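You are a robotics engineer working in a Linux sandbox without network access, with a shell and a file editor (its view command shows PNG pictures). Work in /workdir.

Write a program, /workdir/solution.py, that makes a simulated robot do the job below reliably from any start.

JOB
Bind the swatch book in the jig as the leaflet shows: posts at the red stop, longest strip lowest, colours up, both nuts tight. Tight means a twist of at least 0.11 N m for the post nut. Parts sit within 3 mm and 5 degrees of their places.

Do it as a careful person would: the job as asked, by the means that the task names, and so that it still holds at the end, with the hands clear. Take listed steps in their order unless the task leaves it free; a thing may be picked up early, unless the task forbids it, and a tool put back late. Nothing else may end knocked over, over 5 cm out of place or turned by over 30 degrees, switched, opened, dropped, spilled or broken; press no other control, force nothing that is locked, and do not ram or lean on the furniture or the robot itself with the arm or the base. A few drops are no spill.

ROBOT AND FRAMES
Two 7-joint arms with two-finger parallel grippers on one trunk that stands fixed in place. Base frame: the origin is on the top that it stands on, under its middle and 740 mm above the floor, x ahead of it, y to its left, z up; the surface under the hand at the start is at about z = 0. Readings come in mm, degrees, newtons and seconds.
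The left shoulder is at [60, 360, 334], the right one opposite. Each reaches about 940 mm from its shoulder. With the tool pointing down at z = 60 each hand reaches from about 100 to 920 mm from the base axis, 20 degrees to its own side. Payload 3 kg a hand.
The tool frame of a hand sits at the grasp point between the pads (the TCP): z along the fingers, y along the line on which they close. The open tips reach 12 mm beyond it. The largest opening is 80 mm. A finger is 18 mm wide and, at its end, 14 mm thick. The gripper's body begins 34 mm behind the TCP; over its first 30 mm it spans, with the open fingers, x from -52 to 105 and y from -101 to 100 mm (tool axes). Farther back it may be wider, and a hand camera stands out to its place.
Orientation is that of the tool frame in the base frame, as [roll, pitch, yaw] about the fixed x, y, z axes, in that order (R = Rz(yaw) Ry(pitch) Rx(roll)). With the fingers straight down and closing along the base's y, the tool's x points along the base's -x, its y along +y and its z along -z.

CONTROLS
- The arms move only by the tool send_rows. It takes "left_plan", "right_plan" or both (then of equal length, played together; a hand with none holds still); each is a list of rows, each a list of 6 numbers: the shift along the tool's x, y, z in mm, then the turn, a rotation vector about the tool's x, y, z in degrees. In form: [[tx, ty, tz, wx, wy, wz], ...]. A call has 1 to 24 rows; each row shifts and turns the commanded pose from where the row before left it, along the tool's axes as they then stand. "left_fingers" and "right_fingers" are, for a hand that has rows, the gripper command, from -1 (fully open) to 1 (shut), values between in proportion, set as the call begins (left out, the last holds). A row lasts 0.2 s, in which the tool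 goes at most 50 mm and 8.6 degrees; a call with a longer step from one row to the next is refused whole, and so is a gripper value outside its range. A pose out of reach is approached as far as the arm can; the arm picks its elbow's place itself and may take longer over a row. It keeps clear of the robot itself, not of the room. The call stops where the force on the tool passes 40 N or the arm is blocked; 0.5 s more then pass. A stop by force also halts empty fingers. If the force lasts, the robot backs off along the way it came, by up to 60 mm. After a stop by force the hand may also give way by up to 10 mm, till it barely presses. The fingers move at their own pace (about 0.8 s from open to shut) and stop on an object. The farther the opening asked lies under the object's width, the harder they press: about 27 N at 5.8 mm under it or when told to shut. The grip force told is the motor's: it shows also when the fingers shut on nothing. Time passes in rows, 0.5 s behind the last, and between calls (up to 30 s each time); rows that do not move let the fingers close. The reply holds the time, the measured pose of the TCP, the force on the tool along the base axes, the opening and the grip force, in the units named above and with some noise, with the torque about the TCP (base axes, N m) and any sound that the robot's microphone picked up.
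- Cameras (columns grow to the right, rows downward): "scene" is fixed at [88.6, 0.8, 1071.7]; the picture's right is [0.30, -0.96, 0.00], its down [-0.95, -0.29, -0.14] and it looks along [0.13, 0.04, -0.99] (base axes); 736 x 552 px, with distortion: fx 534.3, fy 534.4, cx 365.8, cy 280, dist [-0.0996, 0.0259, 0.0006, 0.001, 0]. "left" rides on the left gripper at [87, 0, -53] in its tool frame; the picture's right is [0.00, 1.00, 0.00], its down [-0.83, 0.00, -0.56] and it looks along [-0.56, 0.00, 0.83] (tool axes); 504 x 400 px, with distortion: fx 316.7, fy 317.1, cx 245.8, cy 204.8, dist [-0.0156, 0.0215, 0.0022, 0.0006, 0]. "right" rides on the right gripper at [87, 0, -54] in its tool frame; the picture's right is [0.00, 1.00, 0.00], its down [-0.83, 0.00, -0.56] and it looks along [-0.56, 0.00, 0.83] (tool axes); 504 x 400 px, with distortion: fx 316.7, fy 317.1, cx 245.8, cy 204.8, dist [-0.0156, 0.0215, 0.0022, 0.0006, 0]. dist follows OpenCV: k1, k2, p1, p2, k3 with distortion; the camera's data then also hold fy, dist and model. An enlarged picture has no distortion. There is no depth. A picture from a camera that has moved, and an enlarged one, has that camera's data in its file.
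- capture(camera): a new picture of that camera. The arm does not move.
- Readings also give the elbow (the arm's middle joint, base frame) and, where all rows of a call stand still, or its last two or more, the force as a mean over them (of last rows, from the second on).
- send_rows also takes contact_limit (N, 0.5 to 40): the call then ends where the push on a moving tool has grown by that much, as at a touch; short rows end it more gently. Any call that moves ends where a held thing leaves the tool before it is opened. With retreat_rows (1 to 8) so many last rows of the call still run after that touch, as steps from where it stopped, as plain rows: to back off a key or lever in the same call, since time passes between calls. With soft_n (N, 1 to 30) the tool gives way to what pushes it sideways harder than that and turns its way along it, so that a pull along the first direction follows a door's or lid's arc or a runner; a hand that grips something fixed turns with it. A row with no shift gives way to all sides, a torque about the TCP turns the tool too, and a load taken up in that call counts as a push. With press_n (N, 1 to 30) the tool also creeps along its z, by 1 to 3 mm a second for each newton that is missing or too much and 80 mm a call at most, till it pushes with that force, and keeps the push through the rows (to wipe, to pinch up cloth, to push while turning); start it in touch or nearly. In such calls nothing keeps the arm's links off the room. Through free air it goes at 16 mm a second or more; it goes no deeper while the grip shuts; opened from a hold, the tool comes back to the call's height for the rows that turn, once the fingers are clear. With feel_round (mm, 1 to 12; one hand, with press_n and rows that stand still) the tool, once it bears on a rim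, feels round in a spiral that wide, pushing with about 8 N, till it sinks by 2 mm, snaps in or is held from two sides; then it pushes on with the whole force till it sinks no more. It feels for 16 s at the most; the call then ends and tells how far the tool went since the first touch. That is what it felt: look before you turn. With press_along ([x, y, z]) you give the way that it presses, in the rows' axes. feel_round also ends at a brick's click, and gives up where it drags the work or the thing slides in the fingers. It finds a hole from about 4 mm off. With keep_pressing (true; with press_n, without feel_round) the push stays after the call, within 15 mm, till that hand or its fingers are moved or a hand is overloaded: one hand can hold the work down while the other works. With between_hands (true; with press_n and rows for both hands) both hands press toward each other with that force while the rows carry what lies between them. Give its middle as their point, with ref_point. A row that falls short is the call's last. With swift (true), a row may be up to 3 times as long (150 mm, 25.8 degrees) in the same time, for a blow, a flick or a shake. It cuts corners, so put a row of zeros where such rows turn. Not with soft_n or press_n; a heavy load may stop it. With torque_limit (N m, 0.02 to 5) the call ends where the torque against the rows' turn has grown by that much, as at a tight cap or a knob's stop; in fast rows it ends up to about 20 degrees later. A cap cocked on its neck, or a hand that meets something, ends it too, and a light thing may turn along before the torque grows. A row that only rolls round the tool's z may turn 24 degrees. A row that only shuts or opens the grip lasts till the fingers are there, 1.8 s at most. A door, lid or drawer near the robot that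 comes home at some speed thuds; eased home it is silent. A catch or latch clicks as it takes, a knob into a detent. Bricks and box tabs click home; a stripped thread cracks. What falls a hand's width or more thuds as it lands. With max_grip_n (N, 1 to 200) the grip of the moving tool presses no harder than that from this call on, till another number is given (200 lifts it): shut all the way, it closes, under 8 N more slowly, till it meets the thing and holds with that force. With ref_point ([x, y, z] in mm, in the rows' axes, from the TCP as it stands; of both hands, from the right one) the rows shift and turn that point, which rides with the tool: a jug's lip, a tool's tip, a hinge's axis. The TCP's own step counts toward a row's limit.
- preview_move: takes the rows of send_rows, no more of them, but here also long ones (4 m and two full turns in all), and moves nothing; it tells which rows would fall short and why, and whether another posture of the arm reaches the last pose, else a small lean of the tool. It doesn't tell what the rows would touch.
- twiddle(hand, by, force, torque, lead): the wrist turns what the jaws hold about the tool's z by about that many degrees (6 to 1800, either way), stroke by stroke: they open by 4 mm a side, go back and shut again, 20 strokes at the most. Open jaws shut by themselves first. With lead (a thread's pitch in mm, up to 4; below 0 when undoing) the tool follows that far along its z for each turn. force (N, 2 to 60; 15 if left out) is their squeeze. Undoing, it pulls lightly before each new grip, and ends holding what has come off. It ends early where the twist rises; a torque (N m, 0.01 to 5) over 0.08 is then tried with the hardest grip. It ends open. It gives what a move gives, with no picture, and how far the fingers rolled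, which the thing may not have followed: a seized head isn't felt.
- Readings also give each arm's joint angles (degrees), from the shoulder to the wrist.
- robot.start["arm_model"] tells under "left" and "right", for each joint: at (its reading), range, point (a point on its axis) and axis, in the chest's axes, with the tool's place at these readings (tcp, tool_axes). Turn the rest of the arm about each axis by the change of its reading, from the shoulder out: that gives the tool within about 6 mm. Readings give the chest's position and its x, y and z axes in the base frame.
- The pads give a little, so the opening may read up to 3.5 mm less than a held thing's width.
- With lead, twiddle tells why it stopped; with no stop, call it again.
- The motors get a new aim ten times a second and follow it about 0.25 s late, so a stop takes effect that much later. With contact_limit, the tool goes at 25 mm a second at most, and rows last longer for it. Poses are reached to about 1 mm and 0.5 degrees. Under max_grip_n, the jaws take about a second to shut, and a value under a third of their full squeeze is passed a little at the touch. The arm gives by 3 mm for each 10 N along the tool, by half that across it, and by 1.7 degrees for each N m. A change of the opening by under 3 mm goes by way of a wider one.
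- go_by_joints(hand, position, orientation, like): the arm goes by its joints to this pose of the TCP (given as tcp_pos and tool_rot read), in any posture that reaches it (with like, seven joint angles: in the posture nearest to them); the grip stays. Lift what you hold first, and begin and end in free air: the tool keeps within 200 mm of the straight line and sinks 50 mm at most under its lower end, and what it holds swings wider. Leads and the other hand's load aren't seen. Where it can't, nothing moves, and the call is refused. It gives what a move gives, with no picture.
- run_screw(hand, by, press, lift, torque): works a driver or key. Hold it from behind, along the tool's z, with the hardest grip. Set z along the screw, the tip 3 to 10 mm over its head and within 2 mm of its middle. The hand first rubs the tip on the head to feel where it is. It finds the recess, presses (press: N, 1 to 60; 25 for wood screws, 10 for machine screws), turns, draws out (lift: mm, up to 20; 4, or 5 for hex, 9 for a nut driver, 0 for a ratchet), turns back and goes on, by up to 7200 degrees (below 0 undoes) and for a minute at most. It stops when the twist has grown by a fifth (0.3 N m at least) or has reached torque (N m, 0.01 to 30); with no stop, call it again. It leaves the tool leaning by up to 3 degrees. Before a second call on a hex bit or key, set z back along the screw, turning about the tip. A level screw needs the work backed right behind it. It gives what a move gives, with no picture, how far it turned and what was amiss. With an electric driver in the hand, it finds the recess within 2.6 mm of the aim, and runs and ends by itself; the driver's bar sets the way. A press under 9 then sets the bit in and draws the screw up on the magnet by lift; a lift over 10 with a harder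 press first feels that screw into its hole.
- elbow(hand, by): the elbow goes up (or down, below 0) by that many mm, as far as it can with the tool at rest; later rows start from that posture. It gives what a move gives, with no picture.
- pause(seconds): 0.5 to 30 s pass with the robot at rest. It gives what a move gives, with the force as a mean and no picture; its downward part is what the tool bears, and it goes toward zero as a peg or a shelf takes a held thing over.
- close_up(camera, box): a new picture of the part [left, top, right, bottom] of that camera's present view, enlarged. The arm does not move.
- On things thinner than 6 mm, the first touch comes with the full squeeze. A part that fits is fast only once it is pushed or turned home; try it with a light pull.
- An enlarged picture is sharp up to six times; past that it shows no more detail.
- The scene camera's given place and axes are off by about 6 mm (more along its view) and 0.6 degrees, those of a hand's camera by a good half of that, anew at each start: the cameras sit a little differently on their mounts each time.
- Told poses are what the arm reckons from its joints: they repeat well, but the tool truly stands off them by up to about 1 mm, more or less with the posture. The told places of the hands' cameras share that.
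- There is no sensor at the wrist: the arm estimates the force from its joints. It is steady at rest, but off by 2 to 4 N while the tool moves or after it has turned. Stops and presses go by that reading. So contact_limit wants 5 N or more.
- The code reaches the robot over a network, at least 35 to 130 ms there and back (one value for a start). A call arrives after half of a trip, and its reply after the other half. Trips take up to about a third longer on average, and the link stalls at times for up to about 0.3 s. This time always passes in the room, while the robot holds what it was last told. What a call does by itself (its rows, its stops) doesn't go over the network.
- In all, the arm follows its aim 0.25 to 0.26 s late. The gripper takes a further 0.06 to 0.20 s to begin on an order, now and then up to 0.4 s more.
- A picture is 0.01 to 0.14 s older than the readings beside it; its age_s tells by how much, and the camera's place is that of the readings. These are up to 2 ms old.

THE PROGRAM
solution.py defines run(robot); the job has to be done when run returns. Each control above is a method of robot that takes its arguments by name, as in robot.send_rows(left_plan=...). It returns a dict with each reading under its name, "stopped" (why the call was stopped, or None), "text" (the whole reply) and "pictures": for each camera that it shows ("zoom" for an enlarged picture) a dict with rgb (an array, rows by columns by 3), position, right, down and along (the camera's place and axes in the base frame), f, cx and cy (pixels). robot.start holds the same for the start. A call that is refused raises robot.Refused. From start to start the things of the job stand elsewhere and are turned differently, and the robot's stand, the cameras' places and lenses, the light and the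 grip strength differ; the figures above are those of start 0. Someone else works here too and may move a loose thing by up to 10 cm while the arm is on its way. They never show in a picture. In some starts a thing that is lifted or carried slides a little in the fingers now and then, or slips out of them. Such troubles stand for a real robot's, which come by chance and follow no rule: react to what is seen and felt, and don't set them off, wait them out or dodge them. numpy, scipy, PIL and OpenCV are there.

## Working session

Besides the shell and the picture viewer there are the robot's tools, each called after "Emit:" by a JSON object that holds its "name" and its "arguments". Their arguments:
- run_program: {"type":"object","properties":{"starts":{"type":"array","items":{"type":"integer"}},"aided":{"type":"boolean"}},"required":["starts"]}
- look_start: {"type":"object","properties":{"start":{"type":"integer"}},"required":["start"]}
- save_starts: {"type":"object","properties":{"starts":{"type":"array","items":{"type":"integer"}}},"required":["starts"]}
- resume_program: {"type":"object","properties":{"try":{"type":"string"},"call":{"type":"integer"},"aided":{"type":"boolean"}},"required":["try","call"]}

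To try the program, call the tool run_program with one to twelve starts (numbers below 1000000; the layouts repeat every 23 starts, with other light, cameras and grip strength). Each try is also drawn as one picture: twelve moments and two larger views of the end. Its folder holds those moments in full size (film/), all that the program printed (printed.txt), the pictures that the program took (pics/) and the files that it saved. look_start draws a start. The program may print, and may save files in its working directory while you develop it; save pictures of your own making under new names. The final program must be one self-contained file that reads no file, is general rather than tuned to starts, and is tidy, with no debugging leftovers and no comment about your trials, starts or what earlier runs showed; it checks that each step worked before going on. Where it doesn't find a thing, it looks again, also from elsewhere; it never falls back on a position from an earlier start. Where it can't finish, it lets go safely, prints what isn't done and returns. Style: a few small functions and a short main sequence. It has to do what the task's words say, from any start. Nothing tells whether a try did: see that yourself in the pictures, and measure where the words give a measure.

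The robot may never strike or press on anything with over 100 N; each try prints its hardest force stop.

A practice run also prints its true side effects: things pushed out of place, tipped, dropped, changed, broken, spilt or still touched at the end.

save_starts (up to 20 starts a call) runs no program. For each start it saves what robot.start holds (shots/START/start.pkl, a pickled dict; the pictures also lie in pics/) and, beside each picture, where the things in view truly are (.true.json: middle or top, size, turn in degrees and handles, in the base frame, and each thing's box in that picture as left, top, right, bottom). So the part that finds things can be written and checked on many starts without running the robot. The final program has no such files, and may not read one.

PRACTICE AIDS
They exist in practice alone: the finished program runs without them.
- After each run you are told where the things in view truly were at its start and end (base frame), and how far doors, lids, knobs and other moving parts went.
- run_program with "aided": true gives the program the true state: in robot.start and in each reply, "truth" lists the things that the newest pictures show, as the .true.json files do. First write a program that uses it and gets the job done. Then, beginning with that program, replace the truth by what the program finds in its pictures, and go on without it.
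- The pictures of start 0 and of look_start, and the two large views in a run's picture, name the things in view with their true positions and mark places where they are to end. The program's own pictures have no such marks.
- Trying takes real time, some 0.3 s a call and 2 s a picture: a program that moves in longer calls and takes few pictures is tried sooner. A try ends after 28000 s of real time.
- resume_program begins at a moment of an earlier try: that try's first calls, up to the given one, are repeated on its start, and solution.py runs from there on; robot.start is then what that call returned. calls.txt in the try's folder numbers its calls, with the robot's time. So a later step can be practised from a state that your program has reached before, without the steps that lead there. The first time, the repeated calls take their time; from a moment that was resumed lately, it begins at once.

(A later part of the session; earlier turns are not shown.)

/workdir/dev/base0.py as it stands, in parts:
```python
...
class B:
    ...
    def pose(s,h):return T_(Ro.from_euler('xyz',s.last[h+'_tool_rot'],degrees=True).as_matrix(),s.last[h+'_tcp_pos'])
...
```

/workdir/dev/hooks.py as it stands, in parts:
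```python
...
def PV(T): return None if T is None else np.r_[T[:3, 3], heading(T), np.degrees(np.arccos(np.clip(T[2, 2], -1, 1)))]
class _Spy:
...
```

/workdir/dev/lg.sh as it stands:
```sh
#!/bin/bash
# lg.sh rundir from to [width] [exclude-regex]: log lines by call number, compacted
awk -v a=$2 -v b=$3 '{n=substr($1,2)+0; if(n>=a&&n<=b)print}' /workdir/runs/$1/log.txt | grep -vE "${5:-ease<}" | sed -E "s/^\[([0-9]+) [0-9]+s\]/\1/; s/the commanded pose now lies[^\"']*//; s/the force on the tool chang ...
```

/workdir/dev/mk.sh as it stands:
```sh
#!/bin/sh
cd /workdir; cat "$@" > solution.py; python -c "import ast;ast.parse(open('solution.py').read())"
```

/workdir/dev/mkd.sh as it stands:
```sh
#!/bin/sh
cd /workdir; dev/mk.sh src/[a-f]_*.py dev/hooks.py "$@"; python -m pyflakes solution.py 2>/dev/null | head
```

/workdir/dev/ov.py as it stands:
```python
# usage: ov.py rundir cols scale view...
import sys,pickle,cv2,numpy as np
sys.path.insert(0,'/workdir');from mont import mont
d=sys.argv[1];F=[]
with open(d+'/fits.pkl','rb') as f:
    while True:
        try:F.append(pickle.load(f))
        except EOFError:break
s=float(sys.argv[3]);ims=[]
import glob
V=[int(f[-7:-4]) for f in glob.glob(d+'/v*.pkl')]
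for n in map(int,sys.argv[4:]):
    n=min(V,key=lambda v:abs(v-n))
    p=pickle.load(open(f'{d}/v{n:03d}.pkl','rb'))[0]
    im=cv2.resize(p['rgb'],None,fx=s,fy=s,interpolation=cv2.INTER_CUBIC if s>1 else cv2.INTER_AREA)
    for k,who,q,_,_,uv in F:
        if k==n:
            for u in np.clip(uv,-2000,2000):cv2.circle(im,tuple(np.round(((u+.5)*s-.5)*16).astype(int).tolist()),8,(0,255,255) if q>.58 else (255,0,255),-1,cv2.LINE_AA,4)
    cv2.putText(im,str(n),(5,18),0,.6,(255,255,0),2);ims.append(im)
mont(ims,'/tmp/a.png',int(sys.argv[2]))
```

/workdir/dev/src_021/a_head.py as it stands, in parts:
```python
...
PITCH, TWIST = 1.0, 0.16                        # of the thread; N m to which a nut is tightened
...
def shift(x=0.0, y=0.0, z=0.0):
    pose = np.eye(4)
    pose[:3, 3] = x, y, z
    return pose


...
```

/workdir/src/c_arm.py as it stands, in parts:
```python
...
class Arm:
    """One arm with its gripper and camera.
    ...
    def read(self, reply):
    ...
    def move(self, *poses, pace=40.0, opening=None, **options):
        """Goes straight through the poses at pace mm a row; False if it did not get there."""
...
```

View /tmp/a.png

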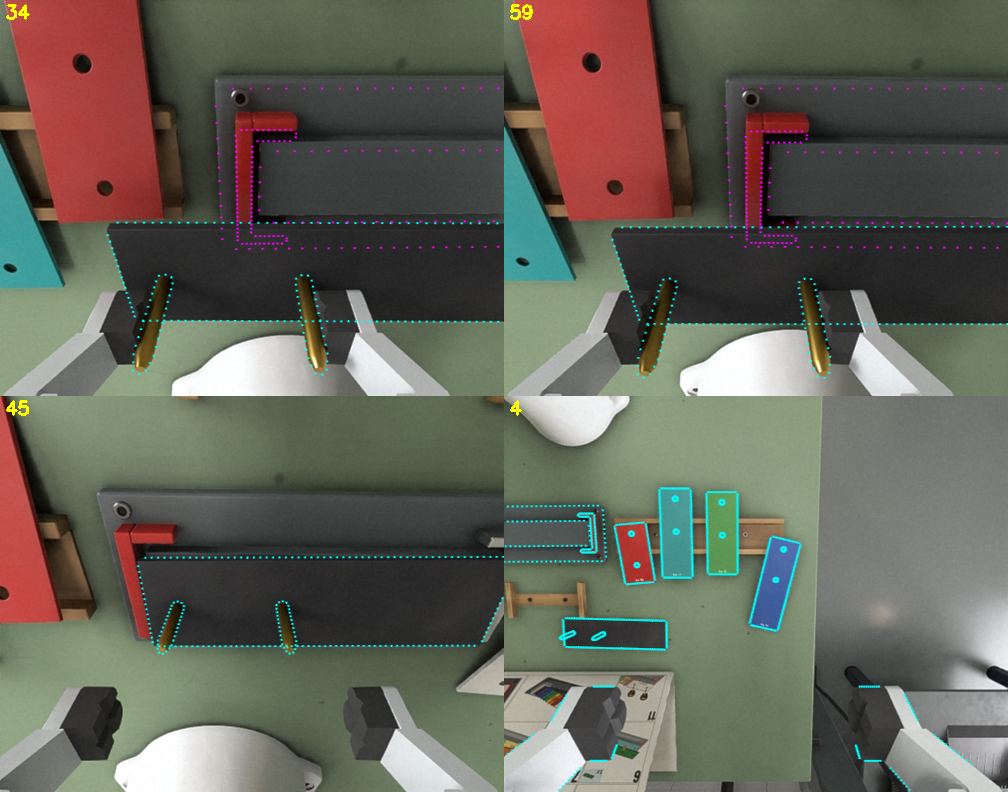

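```bash
cd /workdir && dev/lg.sh 022_start15 67 134 210 'ease<|find_part (first|second|front|yell|oran|red|green|teal|blue)|find_jig'
```

```text
67 FIT sight back cover view 67 [268.88 400.52 19.59 89.81 1.14] q 0.73 moved [0.26 0.93 0.81 1.08 -0.37 -0.26]
67 >> bind back cover -> None
67 ===== purple strip
67 >> choose purple strip -> (66.0 left1 (34.5 0 0 7 50.0 3.5))
68 glide<change_posture l [294.4 250.6 111.9] [-179.9 0.0 -134.1] w 80.0 q [-44 21 81 155 134 -29 -56] 
69 glide<change_posture l [219.6 167.7 125.9] [179.8 0.1 141.4] w 80.0 q [-28 23 92 157 133 -33 -112] 
70 swing<change_posture l [325.6 91.4 97.0] [-174.5 14.6 142.0] w 80.0 q [11 7 46 162 64 -5 -47] 
71 swing<change_posture l [285.8 90.2 134.7] [179.9 0.1 142.8] w 80.0 q [49 -9 1 165 0 24 13] 
72 glide<travel l [216.0 -5.3 90.3] [-177.1 0.0 -12.6] w 80.0 q [59 7 7 155 -7 21 -120] 
73 glide<travel l [216.0 -5.3 90.3] [-177.1 0.0 -12.5] w 80.0 q [59 7 7 155 -7 21 -120] 
74 FIT sight purple strip view 74 [263.79 -15. 10.65 166.92 20.16] q 1.00 moved [-1.3 -1.13 -1.29 -1.19 -0.65 -0.32]
74 >> choose purple strip -> (65.0 left0 (34.5 0 0 7 50.0 3.5))
75 pick<fetch l [217.1 -4.9 40.8] [-177.1 0.0 -13.0] w 56.1 q [63 16 2 153 -11 13 -117] 
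76 FIT sight purple strip view 76 [264.12 -15.14 10.09 166.83 20.14] q 0.95 moved [-0.37 0.69 -1.67 0.02 -0.23 -0.09]
81 pick<fetch l [217.1 -4.6 14.4] [-177.3 0.6 -13.0] w 56.1 q [63 22 2 152 -12 9 -117] {cl8} 
82 fingers<pick l [217.1 -4.6 14.2] [-177.3 0.6 -13.0] w 47.2 q [63 22 2 152 -12 9 -117] 
83 pick<fetch l [217.3 -4.2 44.0] [-177.2 0.6 -13.0] w 47.2 q [61 16 4 153 -10 14 -118] 
84 FIT in_hand purple strip view 84 [264.44 -15.12 40.22 166.99 19.93] q 0.96 moved [-0.22 0.95 -1.58 0.31 0. 0.15]
84 >> pick left0 purple strip -> [48.43 0.2 3.27 -0.2 162.88]
84 >> free_spot left0 purple strip -> [140. 60. 3. 90. 0.]
85 glide<change_posture l [285.4 90.1 134.9] [179.8 -0.1 142.8] w 47.2 q [47 -9 3 165 1 24 13] 
86 glide<change_posture l [285.1 90.3 135.7] [179.8 -0.1 142.8] w 47.2 q [47 -9 3 165 1 24 13] 
87 swing<change_posture l [314.6 67.9 134.8] [-172.5 7.8 141.1] w 47.2 q [35 -5 17 163 29 14 -15] 
88 swing<change_posture l [343.0 77.9 127.7] [-172.5 16.2 141.6] w 47.2 q [40 0 15 161 59 3 -44] 
89 swing<change_posture l [344.7 114.1 117.1] [-177.6 18.8 142.4] w 47.2 q [6 4 50 158 89 -7 -73] 
90 swing<change_posture l [302.5 153.1 111.0] [177.6 12.7 142.5] w 47.2 q [-11 10 69 156 119 -18 -102] 
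91 swing<change_posture l [219.4 166.9 125.2] [180.0 0.2 141.3] w 47.2 q [-24 14 85 154 148 -28 -130] 
92 glide<travel l [215.1 154.6 121.3] [177.8 -0.1 156.5] w 0.0 q [-9 14 73 152 148 -29 -112] ['stopped in row 6 (left hand): the held thing left the tool; the commanded pose is now the measured one'] STOP
92 >> set_down left1 purple strip -> None
93 lift<deliver l [214.9 155.0 121.2] [177.8 -0.1 156.2] w 80.0 q [-9 14 73 152 148 -29 -112] 
94 FIT sight purple strip view 94 [269.81 405.75 21.78 90.06 0. ] q 0.00 moved [0. 0. 0. 0. 0. -0.]
95 glide<change_posture l [222.7 551.6 124.9] [-179.9 -0.2 -118.8] w 80.0 q [-122 13 81 153 151 -28 -134] 
96 swing<change_posture l [267.6 695.1 124.6] [-175.1 18.8 -118.0] w 80.0 q [-88 2 42 160 74 -2 -59] 
97 swing<change_posture l [285.7 629.2 134.5] [-179.8 0.0 -116.9] w 80.0 q [-51 -9 1 165 1 24 12] 
98 glide<travel l [361.4 639.4 440.2] [179.9 -27.2 179.9] w 80.0 q [-38 -13 3 116 -15 100 -35] 
100 glide<travel l [360.1 330.1 439.7] [179.9 -27.2 179.9] w 80.0 q [-26 -31 24 128 8 108 -7] 
102 glide<travel l [238.5 670.9 299.1] [-179.9 0.0 -119.7] w 80.0 q [-58 -32 -2 155 -1 57 1] 
103 glide<travel r [359.9 20.6 440.2] [180.0 -27.0 -179.9] w 80.0 q [38 -2 6 104 19 98 43] 
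104 glide<travel r [360.1 20.2 440.2] [180.0 -27.0 -180.0] w 80.0 q [38 -2 6 104 18 98 43] 
106 glide<travel r [359.7 -290.3 440.2] [180.0 -27.0 -179.9] w 80.0 q [25 -28 -12 128 1 106 16] 
108 glide<travel r [239.9 -671.5 299.6] [-180.0 -0.1 119.9] w 80.0 q [-15 -42 -43 153 -30 64 25] 
109 glide<travel l [331.1 759.9 380.3] [-180.0 -41.9 179.9] w 80.0 q [-46 5 2 106 -28 100 -41] 
111 glide<travel l [329.5 460.1 380.0] [-180.0 -41.9 -180.0] w 80.0 q [-33 -22 18 133 -6 108 -19] 
113 glide<travel l [329.9 159.5 380.4] [179.9 -41.9 179.9] w 80.0 q [-19 -20 40 127 23 110 14] 
115 glide<travel l [237.8 671.2 299.3] [-179.9 -0.1 -119.7] w 80.0 q [-60 -32 0 155 0 57 0] 
116 glide<travel r [329.5 -139.6 379.4] [-179.8 -41.6 179.8] w 80.0 q [36 -14 -8 126 18 104 28] 
118 glide<travel r [329.9 -440.2 379.5] [180.0 -42.3 180.0] w 80.0 q [20 -24 -27 132 -12 112 -1] 
120 glide<travel r [430.6 -419.8 330.3] [179.8 -22.0 -179.8] w 80.0 q [22 -18 -27 134 -9 85 0] 
122 glide<travel r [429.7 -179.6 330.2] [-180.0 -22.0 -180.0] w 80.0 q [36 -11 -13 129 6 82 22] 
124 glide<travel r [429.8 59.7 329.3] [-180.0 -22.0 -180.0] w 80.0 q [44 12 -1 102 15 83 39] 
126 glide<travel r [256.3 -642.2 302.7] [180.0 -1.1 122.9] w 80.0 q [-11 -46 -42 154 -31 68 28] 
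127 glide<travel r [239.7 -671.9 300.9] [-179.7 0.0 120.0] w 80.0 q [-12 -44 -45 152 -33 66 27] 
128 glide<travel l [429.8 299.7 329.2] [179.9 -22.3 -180.0] w 80.0 q [-26 -19 31 134 10 85 -1] 
130 glide<travel l [430.8 540.3 329.3] [179.9 -22.0 -180.0] w 80.0 q [-36 -11 14 129 -6 82 -22] 
132 glide<travel l [430.3 779.9 328.9] [-179.9 -22.0 179.9] w 80.0 q [-45 12 2 102 -15 83 -39] 
134 glide<travel l [240.4 671.7 300.0] [-179.9 0.2 -120.1] w 80.0 q [-59 -32 -1 155 0 57 0] 
134 cpu 34.512734258
```

```bash
cd /workdir && dev/lg.sh 022_start16 87 155 210 'ease<|find_part (first|second|front|yell|oran|red|green|teal)|find_jig'
```

```text
87 FIT sight purple strip view 87 [268.72 305.52 23.06 89.76 0.19] q 0.78 moved [0.86 -0.95 1.07 -0.14 0.13 -0.6 ]
87 >> bind purple strip -> None
87 ===== blue strip
87 >> choose blue strip -> (16.4 left-1 (53.0 180 0 7 50.0 1.2))
88 glide<change_posture l [219.6 552.7 124.6] [-179.9 0.5 128.7] w 79.9 q [20 12 -80 153 -153 -27 45] 
89 swing<change_posture l [355.2 622.7 127.4] [160.5 -4.8 129.6] w 79.9 q [-11 2 -43 159 -77 -2 -28] 
90 swing<change_posture l [286.0 628.5 134.4] [-179.9 0.0 127.0] w 79.9 q [-50 -9 0 165 0 24 -103] 
91 glide<travel l [207.3 717.5 90.6] [-160.1 -0.7 177.5] w 79.9 q [-60 10 -9 145 10 44 -80] 
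92 FIT sight blue strip view 92 [233.87 707.18 12.09 176.93 19.71] q 1.00 moved [-3.09 4.79 -5.97 -0.31 1.52 -0.51]
92 >> choose blue strip -> (62.2 left0 (61.0 180 0 7 50.0 0.4))
93 pick<fetch l [217.2 709.4 41.2] [-176.9 1.0 177.0] w 56.2 q [-59 15 -4 155 16 12 -82] 
94 FIT sight blue strip view 94 [233.92 706.74 12.85 176.75 20.19] q 0.96 moved [-0.08 0.56 0.29 0.47 0.19 -0.16]
99 pick<fetch l [218.4 707.7 14.5] [-177.1 1.0 177.1] w 56.2 q [-61 21 -1 154 18 8 -84] {cl8} 
100 fingers<pick l [218.8 707.5 14.2] [-177.3 1.3 177.3] w 47.5 q [-62 21 0 154 19 7 -84] 
101 pick<fetch l [218.6 707.1 43.1] [-177.2 1.2 177.2] w 47.5 q [-59 15 -4 156 16 12 -81] 
102 FIT in_hand blue strip view 102 [234.32 706.46 41.4 176.85 20.16] q 0.90 moved [-0.58 -0.28 -0.27 -0.11 -0.12 0.15]
102 >> pick left0 blue strip -> [-15.69 0.22 2.02 179.91 162.65]
102 >> free_spot left0 blue strip -> [140. 600. 3. 90. 0.]
103 glide<change_posture l [285.7 629.4 135.0] [-179.8 -0.3 -117.3] w 47.5 q [-51 -9 1 165 1 24 12] 
104 swing<change_posture l [302.0 663.3 134.4] [-172.4 8.2 -119.1] w 0.0 q [-62 -4 14 163 30 14 -16] ['stopped (left hand): the held thing left the tool; the commanded pose is now the measured one'] STOP
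105 swing<change_posture l [287.1 688.4 127.1] [-172.3 16.4 -118.5] w 0.0 q [-58 0 12 160 62 3 -46] 
106 swing<change_posture l [251.4 683.0 116.3] [-177.6 18.7 -117.8] w 0.0 q [-89 4 45 158 91 -6 -75] 
107 swing<change_posture l [220.8 634.1 110.3] [177.4 12.9 -117.7] w 0.0 q [-109 9 67 157 119 -17 -102] 
108 swing<change_posture l [222.7 550.9 126.0] [179.8 0.4 -118.6] w 0.0 q [-126 15 87 155 146 -28 -127] 
109 glide<travel l [154.2 603.9 95.7] [165.4 0.6 51.3] w 0.0 q [-131 24 56 146 165 -28 -11] 
110 glide<travel l [139.0 614.8 31.2] [162.6 0.8 89.7] w 0.0 q [-130 30 47 148 157 -10 25] 
111 set_down<deliver l [139.8 615.6 24.6] [162.9 0.4 89.7] w 0.0 q [-127 30 44 148 157 -9 26] {cl8} 
112 lift<let_go l [139.5 615.3 89.4] [162.9 0.3 89.7] w 0.0 q [-151 27 71 152 154 -19 32] 
112 >> set_down left1 blue strip -> None
113 lift<deliver l [139.3 615.7 90.5] [162.9 0.3 89.7] w 79.9 q [-151 27 72 152 154 -19 32] 
114 FIT sight blue strip view 114 [139.01 596.54 4.8 -89.89 1.05] q 0.11 moved [-3.46 0.99 1.8 0.34 -1.61 -179.88]
115 glide<change_posture l [211.9 570.9 118.6] [177.1 -0.3 -79.9] w 79.9 q [-114 16 71 151 145 -31 -92] 
116 glide<change_posture l [222.7 551.8 125.4] [-179.8 0.0 -118.6] w 79.9 q [-127 20 90 156 138 -31 -119] 
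117 swing<change_posture l [276.0 677.5 106.0] [-174.2 16.0 -117.8] w 79.9 q [-90 6 47 160 70 -4 -53] 
118 swing<change_posture l [285.7 629.2 134.9] [-179.9 0.1 -117.1] w 79.9 q [-51 -9 1 165 1 24 12] 
119 glide<travel l [360.9 639.9 440.0] [-179.9 -27.1 -180.0] w 79.9 q [-38 -13 3 115 -15 100 -35] 
121 glide<travel l [360.3 330.8 439.0] [-179.9 -27.1 -179.9] w 79.9 q [-26 -31 24 128 9 108 -7] 
123 glide<travel l [240.4 672.3 301.6] [-179.9 0.1 -120.2] w 79.9 q [-57 -32 -3 154 -2 57 1] 
124 glide<travel r [359.4 19.8 440.3] [179.9 -26.8 179.9] w 79.9 q [32 -2 11 104 19 98 43] 
125 glide<travel r [359.3 19.7 440.2] [179.9 -26.8 179.9] w 79.9 q [32 -2 11 104 19 98 43] 
127 glide<travel r [360.7 -289.4 440.3] [-179.7 -27.2 179.8] w 79.9 q [20 -27 -8 128 2 106 14] 
129 glide<travel r [241.4 -671.8 298.3] [179.9 -0.3 120.5] w 79.9 q [-19 -40 -39 153 -27 63 22] 
130 glide<travel l [330.7 759.9 379.7] [179.7 -42.1 -179.7] w 79.9 q [-46 5 2 107 -28 100 -40] 
132 glide<travel l [330.4 460.1 380.0] [179.9 -42.0 -179.9] w 79.9 q [-33 -22 18 133 -6 108 -18] 
134 glide<travel l [329.0 160.0 381.6] [-179.6 -42.1 179.6] w 79.9 q [-18 -19 39 127 23 110 14] 
136 glide<travel l [239.6 671.7 300.5] [180.0 -0.1 -120.2] w 79.9 q [-60 -32 0 154 0 57 0] 
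137 glide<travel r [332.8 -140.7 378.7] [-179.7 -42.0 179.5] w 79.9 q [29 -13 -2 126 18 105 26] 
139 glide<travel r [330.4 -439.9 380.7] [179.9 -42.0 -179.8] w 79.9 q [15 -23 -22 132 -11 111 -3] 
141 glide<travel r [430.2 -419.8 329.9] [-180.0 -21.9 -180.0] w 79.9 q [16 -18 -22 134 -8 84 -2] 
143 glide<travel r [430.6 -180.0 329.4] [-179.9 -21.9 -179.9] w 79.9 q [28 -11 -5 129 7 82 20] 
145 glide<travel r [431.5 59.8 331.2] [179.8 -22.0 179.6] w 79.9 q [37 12 6 102 14 82 40] 
147 glide<travel r [257.3 -643.1 302.6] [-179.9 -1.1 123.2] w 79.9 q [-14 -43 -39 154 -28 66 25] 
148 glide<travel r [241.6 -672.4 300.5] [-180.0 -0.2 120.3] w 79.9 q [-16 -41 -42 153 -29 64 24] 
149 glide<travel l [431.3 300.5 329.2] [179.9 -21.8 -179.6] w 79.9 q [-24 -18 30 134 10 85 0] 
151 glide<travel l [430.8 540.4 330.3] [180.0 -22.0 179.9] w 79.9 q [-37 -11 14 128 -6 82 -22] 
153 glide<travel l [430.3 779.0 330.7] [180.0 -22.1 179.9] w 79.9 q [-46 12 3 102 -16 83 -39] 
155 glide<travel l [240.2 672.0 299.0] [-180.0 0.2 -119.9] w 79.9 q [-60 -32 0 155 0 57 0] 
155 cpu 39.507422352
```

```bash
cd /workdir && python dev/ov.py runs/022_start15 2 1 76 84 94 101; cp /tmp/a.png /tmp/b.png; python dev/ov.py runs/022_start16 2 1 94 102 120 153
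```

```text
(no output)
```

View /tmp/b.png

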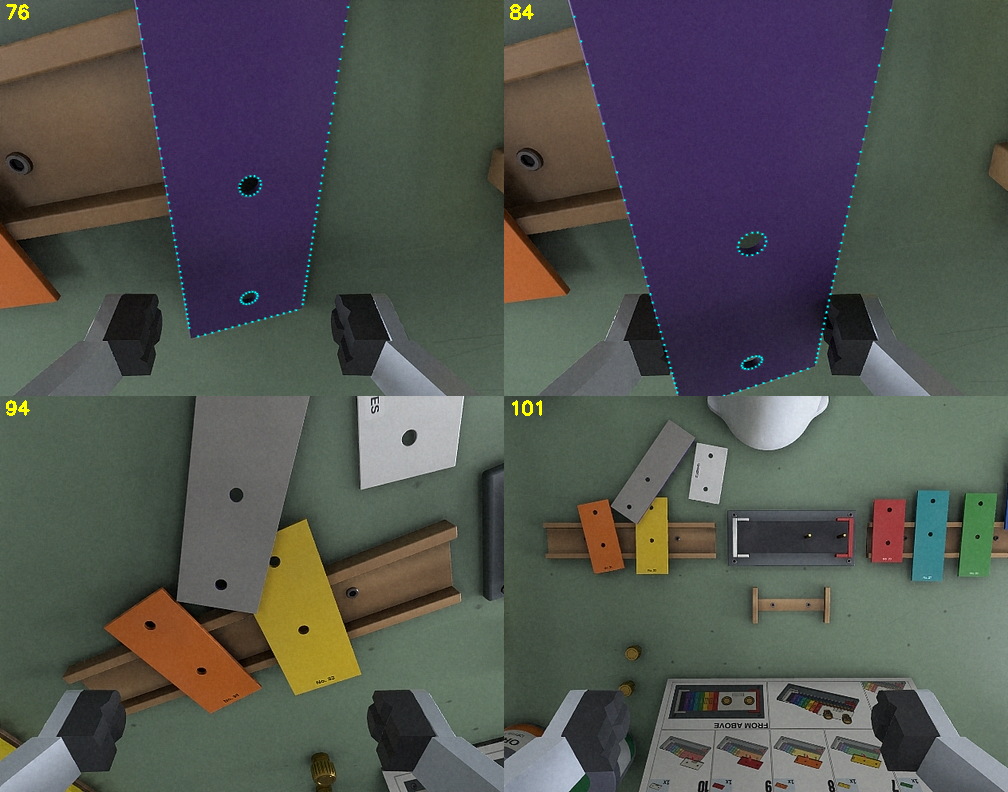

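View /tmp/a.png

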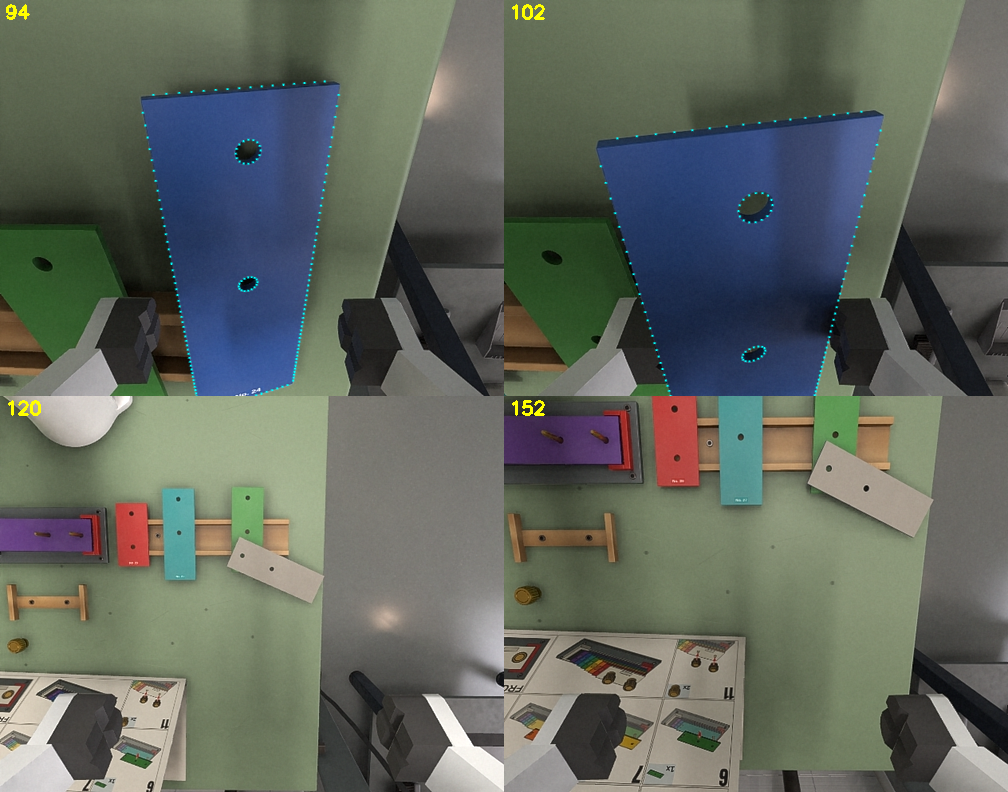

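```bash
cd /workdir && dev/lg.sh 022_start17 350 408 520 'ease<|find_part|find_jig|change_posture' | cut -c1-560
```

```text
351 screw_on<deliver l [271.3 472.8 66.0] [179.9 -0.2 29.3] w 23.4 q [-2 14 -36 156 -147 -15 -40] {cl5.5} [ "stopped in row 10 (left hand): LIMIT; "] STOP
352 FIT in_hand first nut view 352 [272.22 472.86 49.11 -60.8 0.02] q 0.86 moved [0.04 0.42 0.18 -0. 0. 0. ]
353 turn_tight<screw_on l [270.3 471.5 63.7] [-179.5 0.1 29.1] w 37.4 q [21 20 -64 162 -119 -19 -72] {'by': 720 'force': 15 'torque': 0.16 'lead': 1.0} [ 'fingers rolled: 720.0' 'strokes: 6'] 
354 turn_tight<screw_on l [271.5 472.8 62.1] [-179.7 -0.3 29.0] w 37.4 q [19 19 -62 162 -117 -18 -74] [] 
355 turn_tight<screw_on l [270.4 472.7 60.4] [179.8 0.2 -142.1] w 37.4 q [-17 14 -16 153 -165 -14 -189] {'by': 720 'force': 15 'torque': 0.16 'lead': 1.0} [ 'fingers rolled: 710.0' 'strokes: 8'] 
356 turn_tight<screw_on l [271.0 472.9 62.1] [179.9 0.2 -142.1] w 37.4 q [-16 14 -16 153 -165 -14 -189] [] 
357 turn_tight<screw_on l [270.8 472.4 61.8] [179.9 -0.2 -133.0] w 37.1 q [-17 14 -16 153 -165 -14 -180] {'by': 720 'force': 15 'torque': 0.16 'lead': 1.0} [ 'fingers rolled: 650.0' 'strokes: 8'] 
358 turn_tight<screw_on l [272.0 472.9 61.6] [180.0 0.3 -133.0] w 37.1 q [-17 14 -16 153 -165 -14 -180] [] 
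359 turn_tight<screw_on l [271.1 472.7 61.8] [180.0 0.4 -53.3] w 36.3 q [-1 15 -37 156 -144 -15 -125] {'by': 720 'force': 15 'torque': 0.16 'lead': 1.0} [ 'fingers rolled: 83.0' 'strokes: 3' 'stopped: the twist at the wrist rose to the torque asked for'] STOP
359 >> turn_tight left-1 first nut -> 2163.0
359 >> screw_on left-1 first nut -> True
360 lift<let_go l [270.7 472.8 89.3] [180.0 0.4 -53.3] w 36.3 q [14 11 -49 155 -155 -19 -112] [] 
361 lift<deliver l [270.8 473.0 90.7] [180.0 0.4 -53.3] w 80.0 q [14 11 -50 155 -156 -20 -111] [] 
362 FIT sight first nut view 362 [270.95 472.38 43.28 -0. 0.01] q 0.80 moved [-0.41 -0.03 0.27 -0. -0.01 -0. ]
362 >> bind first nut -> None
362 ===== second nut
362 >> choose second nut -> (6.2 left-1 (11.7 180 0 -5 23.4 0))
363 glide<travel l [378.0 173.3 90.0] [180.0 0.1 0.2] w 80.0 q [64 28 -43 131 -143 -33 -7] [] 
364 FIT sight second nut view 364 [377.83 172.85 0.42 0. 0.02] q 0.90 moved [0.28 -1.22 0.15 0.01 -0.02 0. ]
364 >> choose second nut -> (5.1 left-1 (11.7 180 0 -5 23.4 0))
365 pick<fetch l [378.0 173.7 44.8] [-179.9 0.1 -0.2] w 35.9 q [57 33 -36 131 -137 -28 -13] [] 
366 FIT sight second nut view 366 [378.45 172.78 0.33 -0. 0.01] q 0.83 moved [0.62 -0.07 -0.1 0. 0.01 -0. ]
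371 pick<fetch l [378.7 172.7 17.1] [-179.7 -0.2 0.2] w 35.9 q [53 36 -32 130 -134 -25 -16] {cl8} [] 
372 fingers<pick l [378.5 172.7 17.0] [179.8 -0.4 0.2] w 23.0 q [52 36 -31 131 -133 -24 -17] [] 
373 pick<fetch l [378.4 172.9 47.6] [-179.8 -0.3 0.3] w 23.0 q [58 33 -37 131 -137 -28 -13] [] 
374 FIT in_hand second nut view 374 [378.07 172.78 30.87 0.1 0.41] q 0.88 moved [-0.25 -0.32 -0.06 -0. -0. -0. ]
374 >> pick left-1 second nut -> [-0.42 0.18 16.73 -179.8 179.55]
375 glide<travel l [270.9 420.6 83.4] [179.7 -0.2 -0.1] w 23.0 q [24 9 -49 159 -153 -17 -51] [] 
376 FIT in_hand second nut view 376 [270.5 420.27 66.6 -0.3 0.22] q 0.79 moved [-0.04 -0.07 -0.08 0. -0. 0. ]
376 FIT note_book view 376 [270.94 400.26 18.95 89.44 0. ] q 0.81 moved [-0.15 -0.29 -0.05 0. 0. -0. ]
376 >> look_at_book left-1 second nut -> [-0.46 0.25 16.8 -179.8 179.55]
381 screw_on<deliver l [271.2 420.3 65.4] [179.9 -0.3 -0.6] w 23.0 q [12 12 -40 160 -144 -13 -63] {cl5.5} [ "stopped in row 11 (left hand): LIMIT; "] STOP
382 FIT in_hand second nut view 382 [271.26 420. 48.8 -0.8 0.15] q 0.85 moved [0.43 -0.02 0.2 -0. 0. 0. ]
383 turn_tight<screw_on l [288.3 432.0 69.9] [179.3 -2.9 28.6] w 37.1 q [31 14 -66 164 -117 -15 -67] {'by': 720 'force': 15 'torque': 0.16 'lead': 1.0} [ 'stopped: the arm was blocked (hand on something outside); the commanded pose is now the measured one' 'fingers rolled: 150.0' 'strokes: 2'] STOP
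383 >> turn_tight left-1 second nut -> None
383 >> screw_on left-1 second nut -> True
384 lift<let_go l [287.9 431.3 89.5] [179.4 -2.7 28.7] w 37.4 q [48 15 -80 162 -127 -20 -54] [] 
385 lift<deliver l [287.7 431.0 90.5] [179.4 -2.7 28.7] w 79.6 q [48 15 -81 162 -128 -20 -54] [] 
386 FIT sight second nut view 386 [266.43 418.65 43.52 -0. 0.01] q 0.63 moved [-4.71 -1.61 0.57 -0.01 -0.01 -0. ]
386 >> bind second nut -> None
387 glide<travel l [272.4 472.0 89.3] [-179.8 0.0 29.4] w 37.4 q [35 20 -76 160 -128 -24 -60] [] 
388 swing<straighten l [272.3 472.2 89.2] [-179.9 -0.1 29.4] w 37.4 q [24 14 -62 157 -144 -20 -43] [] 
389 swing<straighten l [272.2 472.0 89.7] [-179.9 -0.2 29.5] w 37.4 q [12 11 -47 155 -156 -19 -28] [] 
390 try_nut l [271.6 472.3 59.7] [-179.9 0.3 29.5] w 37.4 q [-3 15 -35 156 -144 -15 -43] {cl10} [] 
391 turn_tight<try_nut l [271.4 472.1 59.5] [-179.9 0.3 18.9] w 37.1 q [-5 15 -32 155 -147 -15 -50] {'by': 720 'force': 15 'torque': 0.16 'lead': 1.0} [ 'fingers rolled: 2.0' 'strokes: 2' 'stopped: the twist at the wrist rose to the torque asked for'] STOP
391 >> turn_tight left-1 first nut -> 2.0
392 lift<let_go l [271.3 471.9 90.1] [-180.0 0.3 19.0] w 37.1 q [14 11 -50 155 -154 -20 -41] [] 
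392 >> try_nut first nut -> True
393 glide<travel l [271.0 420.2 89.3] [-180.0 -0.1 29.3] w 37.1 q [31 9 -56 158 -155 -18 -18] [] 
394 try_nut l [271.7 420.7 60.4] [-179.9 -0.1 29.2] w 37.1 q [11 13 -40 160 -140 -13 -38] {cl10} [] 
395 turn_tight<try_nut l [290.5 429.0 60.9] [-179.9 -1.6 28.9] w 37.1 q [30 18 -63 164 -111 -17 -70] {'by': 720 'force': 15 'torque': 0.16 'lead': 1.0} [ "stopped: the arm was blocked (arm near the robot's body); the commanded pose is now the measured one" 'fingers rolled: 180.0' 'strokes: 2'] STOP
395 >> turn_tight left-1 second nut -> None
396 lift<let_go l [293.1 430.1 90.2] [-179.9 -1.7 28.8] w 37.1 q [49 20 -80 161 -124 -24 -54] [] 
396 >> try_nut second nut -> False
397 glide<travel l [271.6 471.5 90.3] [179.9 0.0 29.5] w 37.1 q [36 20 -78 160 -126 -25 -63] [] 
398 swing<straighten l [271.6 471.9 90.3] [179.8 0.2 29.5] w 37.1 q [24 14 -63 156 -144 -21 -43] [] 
399 swing<straighten l [271.4 471.0 90.3] [179.8 0.2 29.5] w 37.1 q [8 10 -42 154 -159 -19 -25] [] 
400 try_nut l [271.9 472.3 59.6] [-180.0 -0.2 29.5] w 37.1 q [-7 15 -31 155 -147 -14 -40] {cl10} [] 
401 turn_tight<try_nut l [271.9 472.2 59.4] [180.0 -0.2 14.9] w 37.1 q [-10 14 -27 155 -151 -14 -49] {'by': 720 'force': 15 'torque': 0.16 'lead': 1.0} [ 'fingers rolled: 2.0' 'strokes: 2' 'stopped: the twist at the wrist rose to the torque asked for'] STOP
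401 >> turn_tight left-1 first nut -> 2.0
402 lift<let_go l [271.4 472.3 90.3] [179.9 -0.3 14.9] w 37.1 q [10 10 -46 155 -157 -19 -42] [] 
402 >> try_nut first nut -> True
403 glide<travel l [271.5 420.8 89.7] [179.9 -0.2 29.6] w 37.1 q [28 8 -52 158 -158 -18 -15] [] 
404 try_nut l [270.6 420.0 59.9] [-179.9 0.2 29.5] w 37.1 q [9 13 -37 160 -143 -13 -34] {cl10} [] 
405 turn_tight<try_nut l [297.1 432.8 66.5] [-179.7 -3.4 28.7] w 37.4 q [33 16 -66 164 -113 -15 -69] {'by': 720 'force': 15 'torque': 0.16 'lead': 1.0} [ 'stopped: the arm was blocked; the commanded pose is now the measured one' 'fingers rolled: 180.0' 'strokes: 2'] STOP
405 >> turn_tight left-1 second nut -> None
406 lift<let_go l [297.3 431.0 89.9] [-179.8 -3.4 28.8] w 37.4 q [51 18 -82 162 -123 -21 -55] [] 
406 >> try_nut second nut -> False
407 glide<travel l [272.3 472.7 90.4] [-179.9 0.1 29.5] w 37.4 q [36 21 -78 160 -126 -26 -63] [] 
408 swing<straighten l [271.9 473.1 90.0] [180.0 0.3 29.6] w 37.4 q [24 14 -63 156 -143 -21 -43] [] 
```

```bash
cd /workdir && sed -n 380,384p runs/022_start17/calls.txt | cut -c1-150; grep -h "turn_tight<" runs/02[0-2]_start*/log.txt | grep "'by'" | sed -E "s/.*(left|right|turn_tight<[a-z_<]+) ([lr]) \[([^]]*)\] \[[^,]*, [^,]*, ([^]]*)\].* q (\[[^]]*\]).*rolled: ([0-9.]+).*strokes: ([0-9]+)(.*)/\2 \4 \5 \6 \7/" | awk '{q=$7+0; if (q>90||q<-90) print}' | head -70
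cat > dev/x1.py <<'E'


def run(robot):
    robot = _Spy(robot)
    arm = Arm(robot, "left")
    start, joints = arm.pose, arm.joints
    for by in (90, 90, 90, 120, 120, 150, 150, 90, 90):
        r = arm.read(robot.twiddle(hand="left", by=by, force=15, torque=TWIST, lead=PITCH))
        print(by, r['t'], r['fingers rolled'], r['strokes'], PV(arm.pose), arm.joints, arm.stopped)
        arm.move(shift(z=arm.pose[2, 3] - start[2, 3]) @ start)
        print('  back', PV(arm.pose), arm.joints, arm.stopped)
E
dev/mkd.sh dev/x1.py
```

```text
380 764.0 s send_rows
381 766.9 s send_rows
382 767.0 s close_up
383 779.4 s twiddle
384 780.6 s send_rows
l -61.5 [-4, 13, -35, 157, -145, -15, -134] 720.0 6
l -132.9 [-17, 14, -16, 153, -165, -14, -180] 610.0 7
l -134.7 [-22, 14, -12, 153, -165, -14, -183] 540.0 7
l -83.3 [-8, 14, -30, 155, -150, -14, -149] 256.0 5
l 179.0 [-76, 25, 77, 169, 101, -26, -104] 720.0 5
l 178.1 [-75, 24, 75, 169, 100, -23, -104] 720.0 6
l 177.5 [-77, 24, 77, 170, 100, -23, -105] 720.0 6
l 160.1 [-76, 26, 77, 170, 98, -26, -120] 2.0 2
l -165.4 [-57, 16, 40, 157, 139, -15, -142] 2.0 2
l -95.9 [-42, 13, 39, 160, 140, -12, -60] 2.0 2
l 179.2 [-86, 27, 73, 165, 104, -27, -120] 720.0 5
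l 178.9 [-84, 25, 72, 166, 101, -25, -118] 720.0 5
l 178.8 [-85, 28, 73, 165, 102, -28, -119] 720.0 5
l 167.0 [-87, 29, 74, 165, 102, -28, -132] 2.0 2
l 179.8 [-76, 24, 77, 169, 101, -24, -103] 720.0 5
l 179.4 [-75, 24, 75, 169, 101, -24, -103] 720.0 6
l 178.6 [-75, 23, 75, 170, 100, -23, -103] 720.0 6
l 156.0 [-77, 26, 78, 170, 99, -26, -125] 12.0 2
l -155.8 [-70, 18, 57, 161, 120, -18, -112] 2.0 2
l -106.8 [-48, 13, 47, 162, 131, -13, -61] 2.0 2
l -141.7 [12, 10, -20, 159, -165, -12, -164] 470.0 8
l -143.0 [8, 11, -16, 158, -165, -11, -166] 420.0 7
l -144.6 [10, 11, -18, 159, -165, -10, -167] 420.0 7
l -136.3 [11, 12, -19, 158, -165, -11, -159] 410.0 7
l -138.1 [5, 11, -14, 158, -165, -11, -162] 420.0 7
l -62.6 [24, 12, -39, 161, -144, -12, -112] 34.0 2
l 149.3 [-52, 25, 79, 171, 98, -24, -104] 720.0 5
l 148.2 [-51, 25, 77, 170, 98, -24, -106] 720.0 6
l 147.2 [-48, 22, 77, 171, 97, -22, -103] 720.0 5
l 131.5 [-49, 25, 77, 170, 99, -24, -121] 2.0 2
l -16.6 [-29, 12, 40, 162, 140, -12, 33] 2.0 2
l -51.0 [-22, 13, 49, 163, 129, -13, 25] 8.0 2
l -0.3 [-34, 11, 44, 161, 144, -13, 44] 720.0 6
l -1.2 [-36, 12, 46, 162, 140, -13, 47] 720.0 6
l -2.0 [-37, 12, 47, 162, 139, -12, 48] 720.0 6
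l -21.7 [-38, 12, 51, 164, 132, -13, 38] 12.0 2
l -31.2 [-24, 12, 49, 162, 140, -14, 32] 720.0 6
l 148.3 [-50, 24, 78, 172, 97, -24, -102] 720.0 5
l -31.3 [-20, 12, 45, 162, 139, -13, 33] 720.0 6
l -52.0 [-24, 12, 50, 163, 132, -13, 21] 18.0 2
l -35.3 [-35, 12, 46, 163, 134, -12, 21] 2.0 2
l -35.7 [-20, 13, 46, 163, 133, -12, 36] 2.0 2
l -31.0 [-35, 10, 47, 163, 140, -13, 20] 720.0 6
l -30.9 [-39, 13, 51, 163, 133, -13, 26] 720.0 6
l -31.5 [-42, 12, 54, 164, 132, -13, 27] 720.0 6
l -44.9 [-42, 13, 56, 165, 126, -13, 21] 2.0 2
l 150.0 [-52, 28, 79, 170, 99, -28, -105] 720.0 5
l 149.2 [-51, 25, 78, 171, 97, -24, -102] 720.0 6
l 149.0 [-50, 25, 78, 171, 97, -25, -102] 720.0 5
l 168.5 [-46, 21, 75, 170, 103, -21, -88] 28.0 2
l -54.8 [-33, 12, 44, 163, 136, -12, 0] 20.0 2
l -42.8 [-18, 13, 43, 162, 136, -12, 25] 2.0 2
l -32.4 [-31, 12, 42, 162, 137, -12, 21] 2.0 2
l -47.6 [-22, 13, 48, 163, 132, -13, 25] 2.0 2
l -0.2 [-34, 11, 44, 162, 142, -12, 47] 720.0 6
l -0.5 [-32, 12, 44, 163, 137, -12, 53] 720.0 6
l 0.7 [-34, 13, 44, 162, 139, -12, 50] 720.0 6
l -23.2 [-38, 12, 50, 164, 132, -12, 36] 18.0 2
l 149.7 [-53, 27, 80, 171, 98, -27, -104] 720.0 5
l 150.0 [-51, 28, 78, 170, 97, -27, -103] 720.0 5
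l 150.1 [-51, 26, 78, 171, 98, -25, -103] 720.0 6
l 115.4 [-53, 29, 80, 171, 95, -28, -135] 26.0 2
l -7.3 [-27, 12, 37, 161, 143, -12, 37] 2.0 2
l -23.8 [-18, 12, 43, 162, 136, -12, 44] 12.0 2
l -150.1 [-83, 24, 69, 162, 113, -24, -100] 720.0 5
l -150.6 [-82, 24, 68, 163, 110, -24, -97] 720.0 6
l -151.2 [-80, 22, 68, 164, 109, -21, -96] 720.0 6
l -175.0 [-84, 25, 72, 165, 104, -24, -115] 17.0 2
l -179.8 [-77, 26, 77, 168, 103, -26, -105] 720.0 5
l 179.9 [-73, 23, 74, 169, 101, -22, -102] 720.0 6
```

Emit:
{"name": "resume_program", "arguments": {"try": "022_start17", "call": 382}}

```text
start 17: the program crashed; ended at 767 s after 0 calls; force stops 1, the hardest at 40 N; side effects: book nut1 is still touched; picture: runs/023_start17/film.png
truly, at the start (base frame, mm): back cover middle [395.0, 445.0, 28.0], turned 173.0 degrees; colour strip middle [316.0, -9.0, 11.0], turned -8.0 degrees; colour strip middle [279.0, 790.0, 14.0], turned -2.0 degrees; colour strip middle [270.0, 625.0, 14.0], turned 0.0 degrees; colour strip middle [270.0, 700.0, 14.0], turned 0.0 degrees; colour strip middle [270.0, 175.0, 14.0], turned 0.0 degrees; colour strip middle [267.0, 93.0, 14.0], turned -3.0 degrees; colour strip middle [270.0, 550.0, 14.0], turned 0.0 degrees; front cover middle [302.0, 245.0, 13.0], turned -2.0 degrees; post nut middle [419.0, 260.0, 12.0], turned -77.0 degrees; post nut middle [378.0, 174.0, 12.0], turned 174.0 degrees; green ink can middle [635.0, 70.0, 46.0], turned -87.0 degrees; leaflet middle [604.0, 400.0, 133.0], turned -90.0 degrees; orange ink can middle [645.0, -65.0, 46.0], turned -80.0 degrees; keeper bar middle [335.0, -110.0, 15.0], turned 0.0 degrees; thumb nut middle [400.0, -190.0, 13.0], turned -180.0 degrees
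truly, at the end (base frame, mm): back cover middle [270.0, 401.0, 35.0], turned -90.0 degrees; colour strip middle [271.0, 407.0, 21.0], turned -90.0 degrees; colour strip middle [270.0, 412.0, 24.0], turned -90.0 degrees; colour strip middle [271.0, 418.0, 27.0], turned -89.0 degrees; colour strip middle [271.0, 423.0, 30.0], turned -90.0 degrees; colour strip middle [271.0, 429.0, 33.0], turned -90.0 degrees; colour strip middle [270.0, 434.0, 36.0], turned -90.0 degrees; colour strip middle [270.0, 440.0, 39.0], turned -90.0 degrees; front cover middle [270.0, 445.0, 42.0], turned -90.0 degrees; post nut middle [270.0, 473.0, 55.0], turned -156.0 degrees; post nut middle [270.0, 421.0, 60.0], turned 173.0 degrees; leaflet middle [604.0, 400.0, 133.0], turned -90.0 degrees; rubber wheel middle [403.0, -591.0, 22.0], turned -90.0 degrees; brush wheel middle [403.0, -511.0, 22.0], turned -90.0 degrees
Traceback (most recent call last):
  File "solution.py", line 1379, in run
    arm = Arm(robot, "left")
  File "solution.py", line 489, in __init__
    self.lens = robot.start["pictures"][side]
                ~~~~~~~~~~~~~~~~~~~~~~~^^^^^^
KeyError: 'left'
```

```bash
cd /workdir && ls dev; cat > dev/rs.py <<'E'


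def resumed(robot):
    """A spy whose start holds both hands' pictures."""
    pics = {side: robot.capture(camera=side)["pictures"][side] for side in ("left", "right")}
    spy = _Spy(robot); spy.start = dict(robot.start, pictures=pics)
    return spy
E
sed -i 's/robot = _Spy(robot)/robot = resumed(robot)/' dev/x1.py; dev/mkd.sh dev/rs.py dev/x1.py
```

```text
am.py
base0.py
cal.py
col.py
ed.py
fin.py
geo.py
hooks.py
jig.py
kin.py
lay.py
lg.sh
lib.py
mk.sh
mkd.sh
mount0.npy
mount1.npy
ov.py
res.py
show.py
sm.py
src_015b
src_018
src_021
src_old
t1.py
t10.py
t11.py
t12.py
t13.py
t2.py
t3.py
t4.py
t5.py
t6.py
t7.py
t8.py
t9.py
tr.sh
tri.py
x1.py
x2.py
x3.py
x4.py
x5.py
x6.py
```

Emit:
{"name": "resume_program", "arguments": {"try": "022_start17", "call": 382}}

```text
start 17: the program ran to its end; ended at 876 s after 20 calls; force stops 0; side effects: none; picture: runs/024_start17/film.png
truly, at the start (base frame, mm): back cover middle [395.0, 445.0, 28.0], turned 173.0 degrees; colour strip middle [316.0, -9.0, 11.0], turned -8.0 degrees; colour strip middle [279.0, 790.0, 14.0], turned -2.0 degrees; colour strip middle [270.0, 625.0, 14.0], turned 0.0 degrees; colour strip middle [270.0, 700.0, 14.0], turned 0.0 degrees; colour strip middle [270.0, 175.0, 14.0], turned 0.0 degrees; colour strip middle [267.0, 93.0, 14.0], turned -3.0 degrees; colour strip middle [270.0, 550.0, 14.0], turned 0.0 degrees; front cover middle [302.0, 245.0, 13.0], turned -2.0 degrees; post nut middle [419.0, 260.0, 12.0], turned -77.0 degrees; post nut middle [378.0, 174.0, 12.0], turned 174.0 degrees; green ink can middle [635.0, 70.0, 46.0], turned -87.0 degrees; leaflet middle [604.0, 400.0, 133.0], turned -90.0 degrees; orange ink can middle [645.0, -65.0, 46.0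], turned -80.0 degrees; keeper bar middle [335.0, -110.0, 15.0], turned 0.0 degrees; thumb nut middle [400.0, -190.0, 13.0], turned -180.0 degrees
truly, at the end (base frame, mm): back cover middle [270.0, 400.0, 35.0], turned -90.0 degrees; colour strip middle [271.0, 406.0, 22.0], turned -90.0 degrees; colour strip middle [270.0, 412.0, 24.0], turned -90.0 degrees; colour strip middle [271.0, 417.0, 27.0], turned -89.0 degrees; colour strip middle [271.0, 423.0, 30.0], turned -90.0 degrees; colour strip middle [271.0, 428.0, 33.0], turned -90.0 degrees; colour strip middle [270.0, 434.0, 36.0], turned -90.0 degrees; colour strip middle [270.0, 439.0, 39.0], turned -90.0 degrees; front cover middle [270.0, 445.0, 42.0], turned -90.0 degrees; post nut middle [271.0, 472.0, 55.0], turned -157.0 degrees; post nut middle [270.0, 420.0, 58.0], turned -99.0 degrees; leaflet middle [604.0, 400.0, 133.0], turned -90.0 degrees; rubber wheel middle [403.0, -591.0, 22.0], turned -90.0 degrees; brush wheel middle [403.0, -511.0, 22.0], turned -90.0 degrees
90 774.5 90.0 2 [270.9  419.8   65.2   89.5  179.68] [  -4.9   11.3  -16.4  156.6 -164.8  -13.2 -126.4] None
  back [272.2 421.   64.7 179.6 179.8] [  21.7   13.3  -52.6  162.1 -131.5  -14.3  -78.2] None
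90 785.3 90.0 2 [271.   419.5   64.6   89.8  179.55] [  -0.3   11.2  -23.7  157.8 -157.2  -12.6 -136. ] None
  back [271.3  420.7   64.8  179.5  179.68] [  20.5   12.8  -51.1  162.  -133.1  -13.8  -76.5] None
90 795.9 90.0 2 [271.1 419.4  64.5  89.2 179.6] [  -0.7   11.2  -22.4  157.6 -159.1  -12.5 -133.9] None
  back [271.2  420.7   64.7  179.6  179.78] [  19.7   12.9  -49.9  161.6 -134.5  -13.9  -74.6] None
120 807.0 120.0 2 [271.3  420.6   65.4   59.7  179.49] [  -5.6   10.9  -16.1  157.  -164.6  -12.7 -156.9] None
  back [271.5 420.8  64.5 179.4 180. ] [  28.9   14.9  -61.3  164.  -123.1  -15.7  -88.1] None
120 818.6 120.0 2 [271.3  420.5   64.6   59.2  179.78] [  -0.5   11.4  -23.1  157.3 -158.6  -13.  -164.8] None
  back [271.3 420.7  65.4 179.4 179.8] [  30.1   14.7  -62.6  164.4 -122.4  -15.7  -88.9] None
150 831.0 150.0 2 [270.5  420.5   65.2   29.2  179.78] [  -4.6   11.1  -16.8  156.9 -164.8  -12.7 -186.8] None
  back [271.   421.1   64.2  170.5  179.78] [  27.5   14.4  -60.1  164.1 -123.4  -15.2  -96.9] stopped in row 19 (left hand): the arm was blocked (arm near the robot's body); the commanded pose is now the measured one
150 852.2 150.0 3 [270.1  420.8   63.4  140.4  179.72] [  17.3   12.9  -47.8  161.5 -134.8  -13.8 -113.8] None
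  back [272.1 420.9  64.2 179.3 179.5] [  25.9   13.7  -58.4  164.  -124.2  -14.5  -87.3] None
90 861.6 90.0 2 [270.6  418.    63.8   89.2  179.72] [   4.8   11.6  -30.2  158.6 -151.2  -12.8 -143.9] None
  back [270.8  420.5   64.2  179.9  179.49] [  24.    13.2  -56.2  163.7 -126.4  -14.1  -84.3] None
90 872.7 90.0 2 [270.8  418.5   64.1   89.5  179.59] [   3.1   11.4  -27.9  158.4 -153.6  -12.5 -140.7] None
  back [270.7  420.7   64.   179.9  179.78] [  22.8   13.4  -54.4  162.9 -128.8  -14.2  -81.3] None
```

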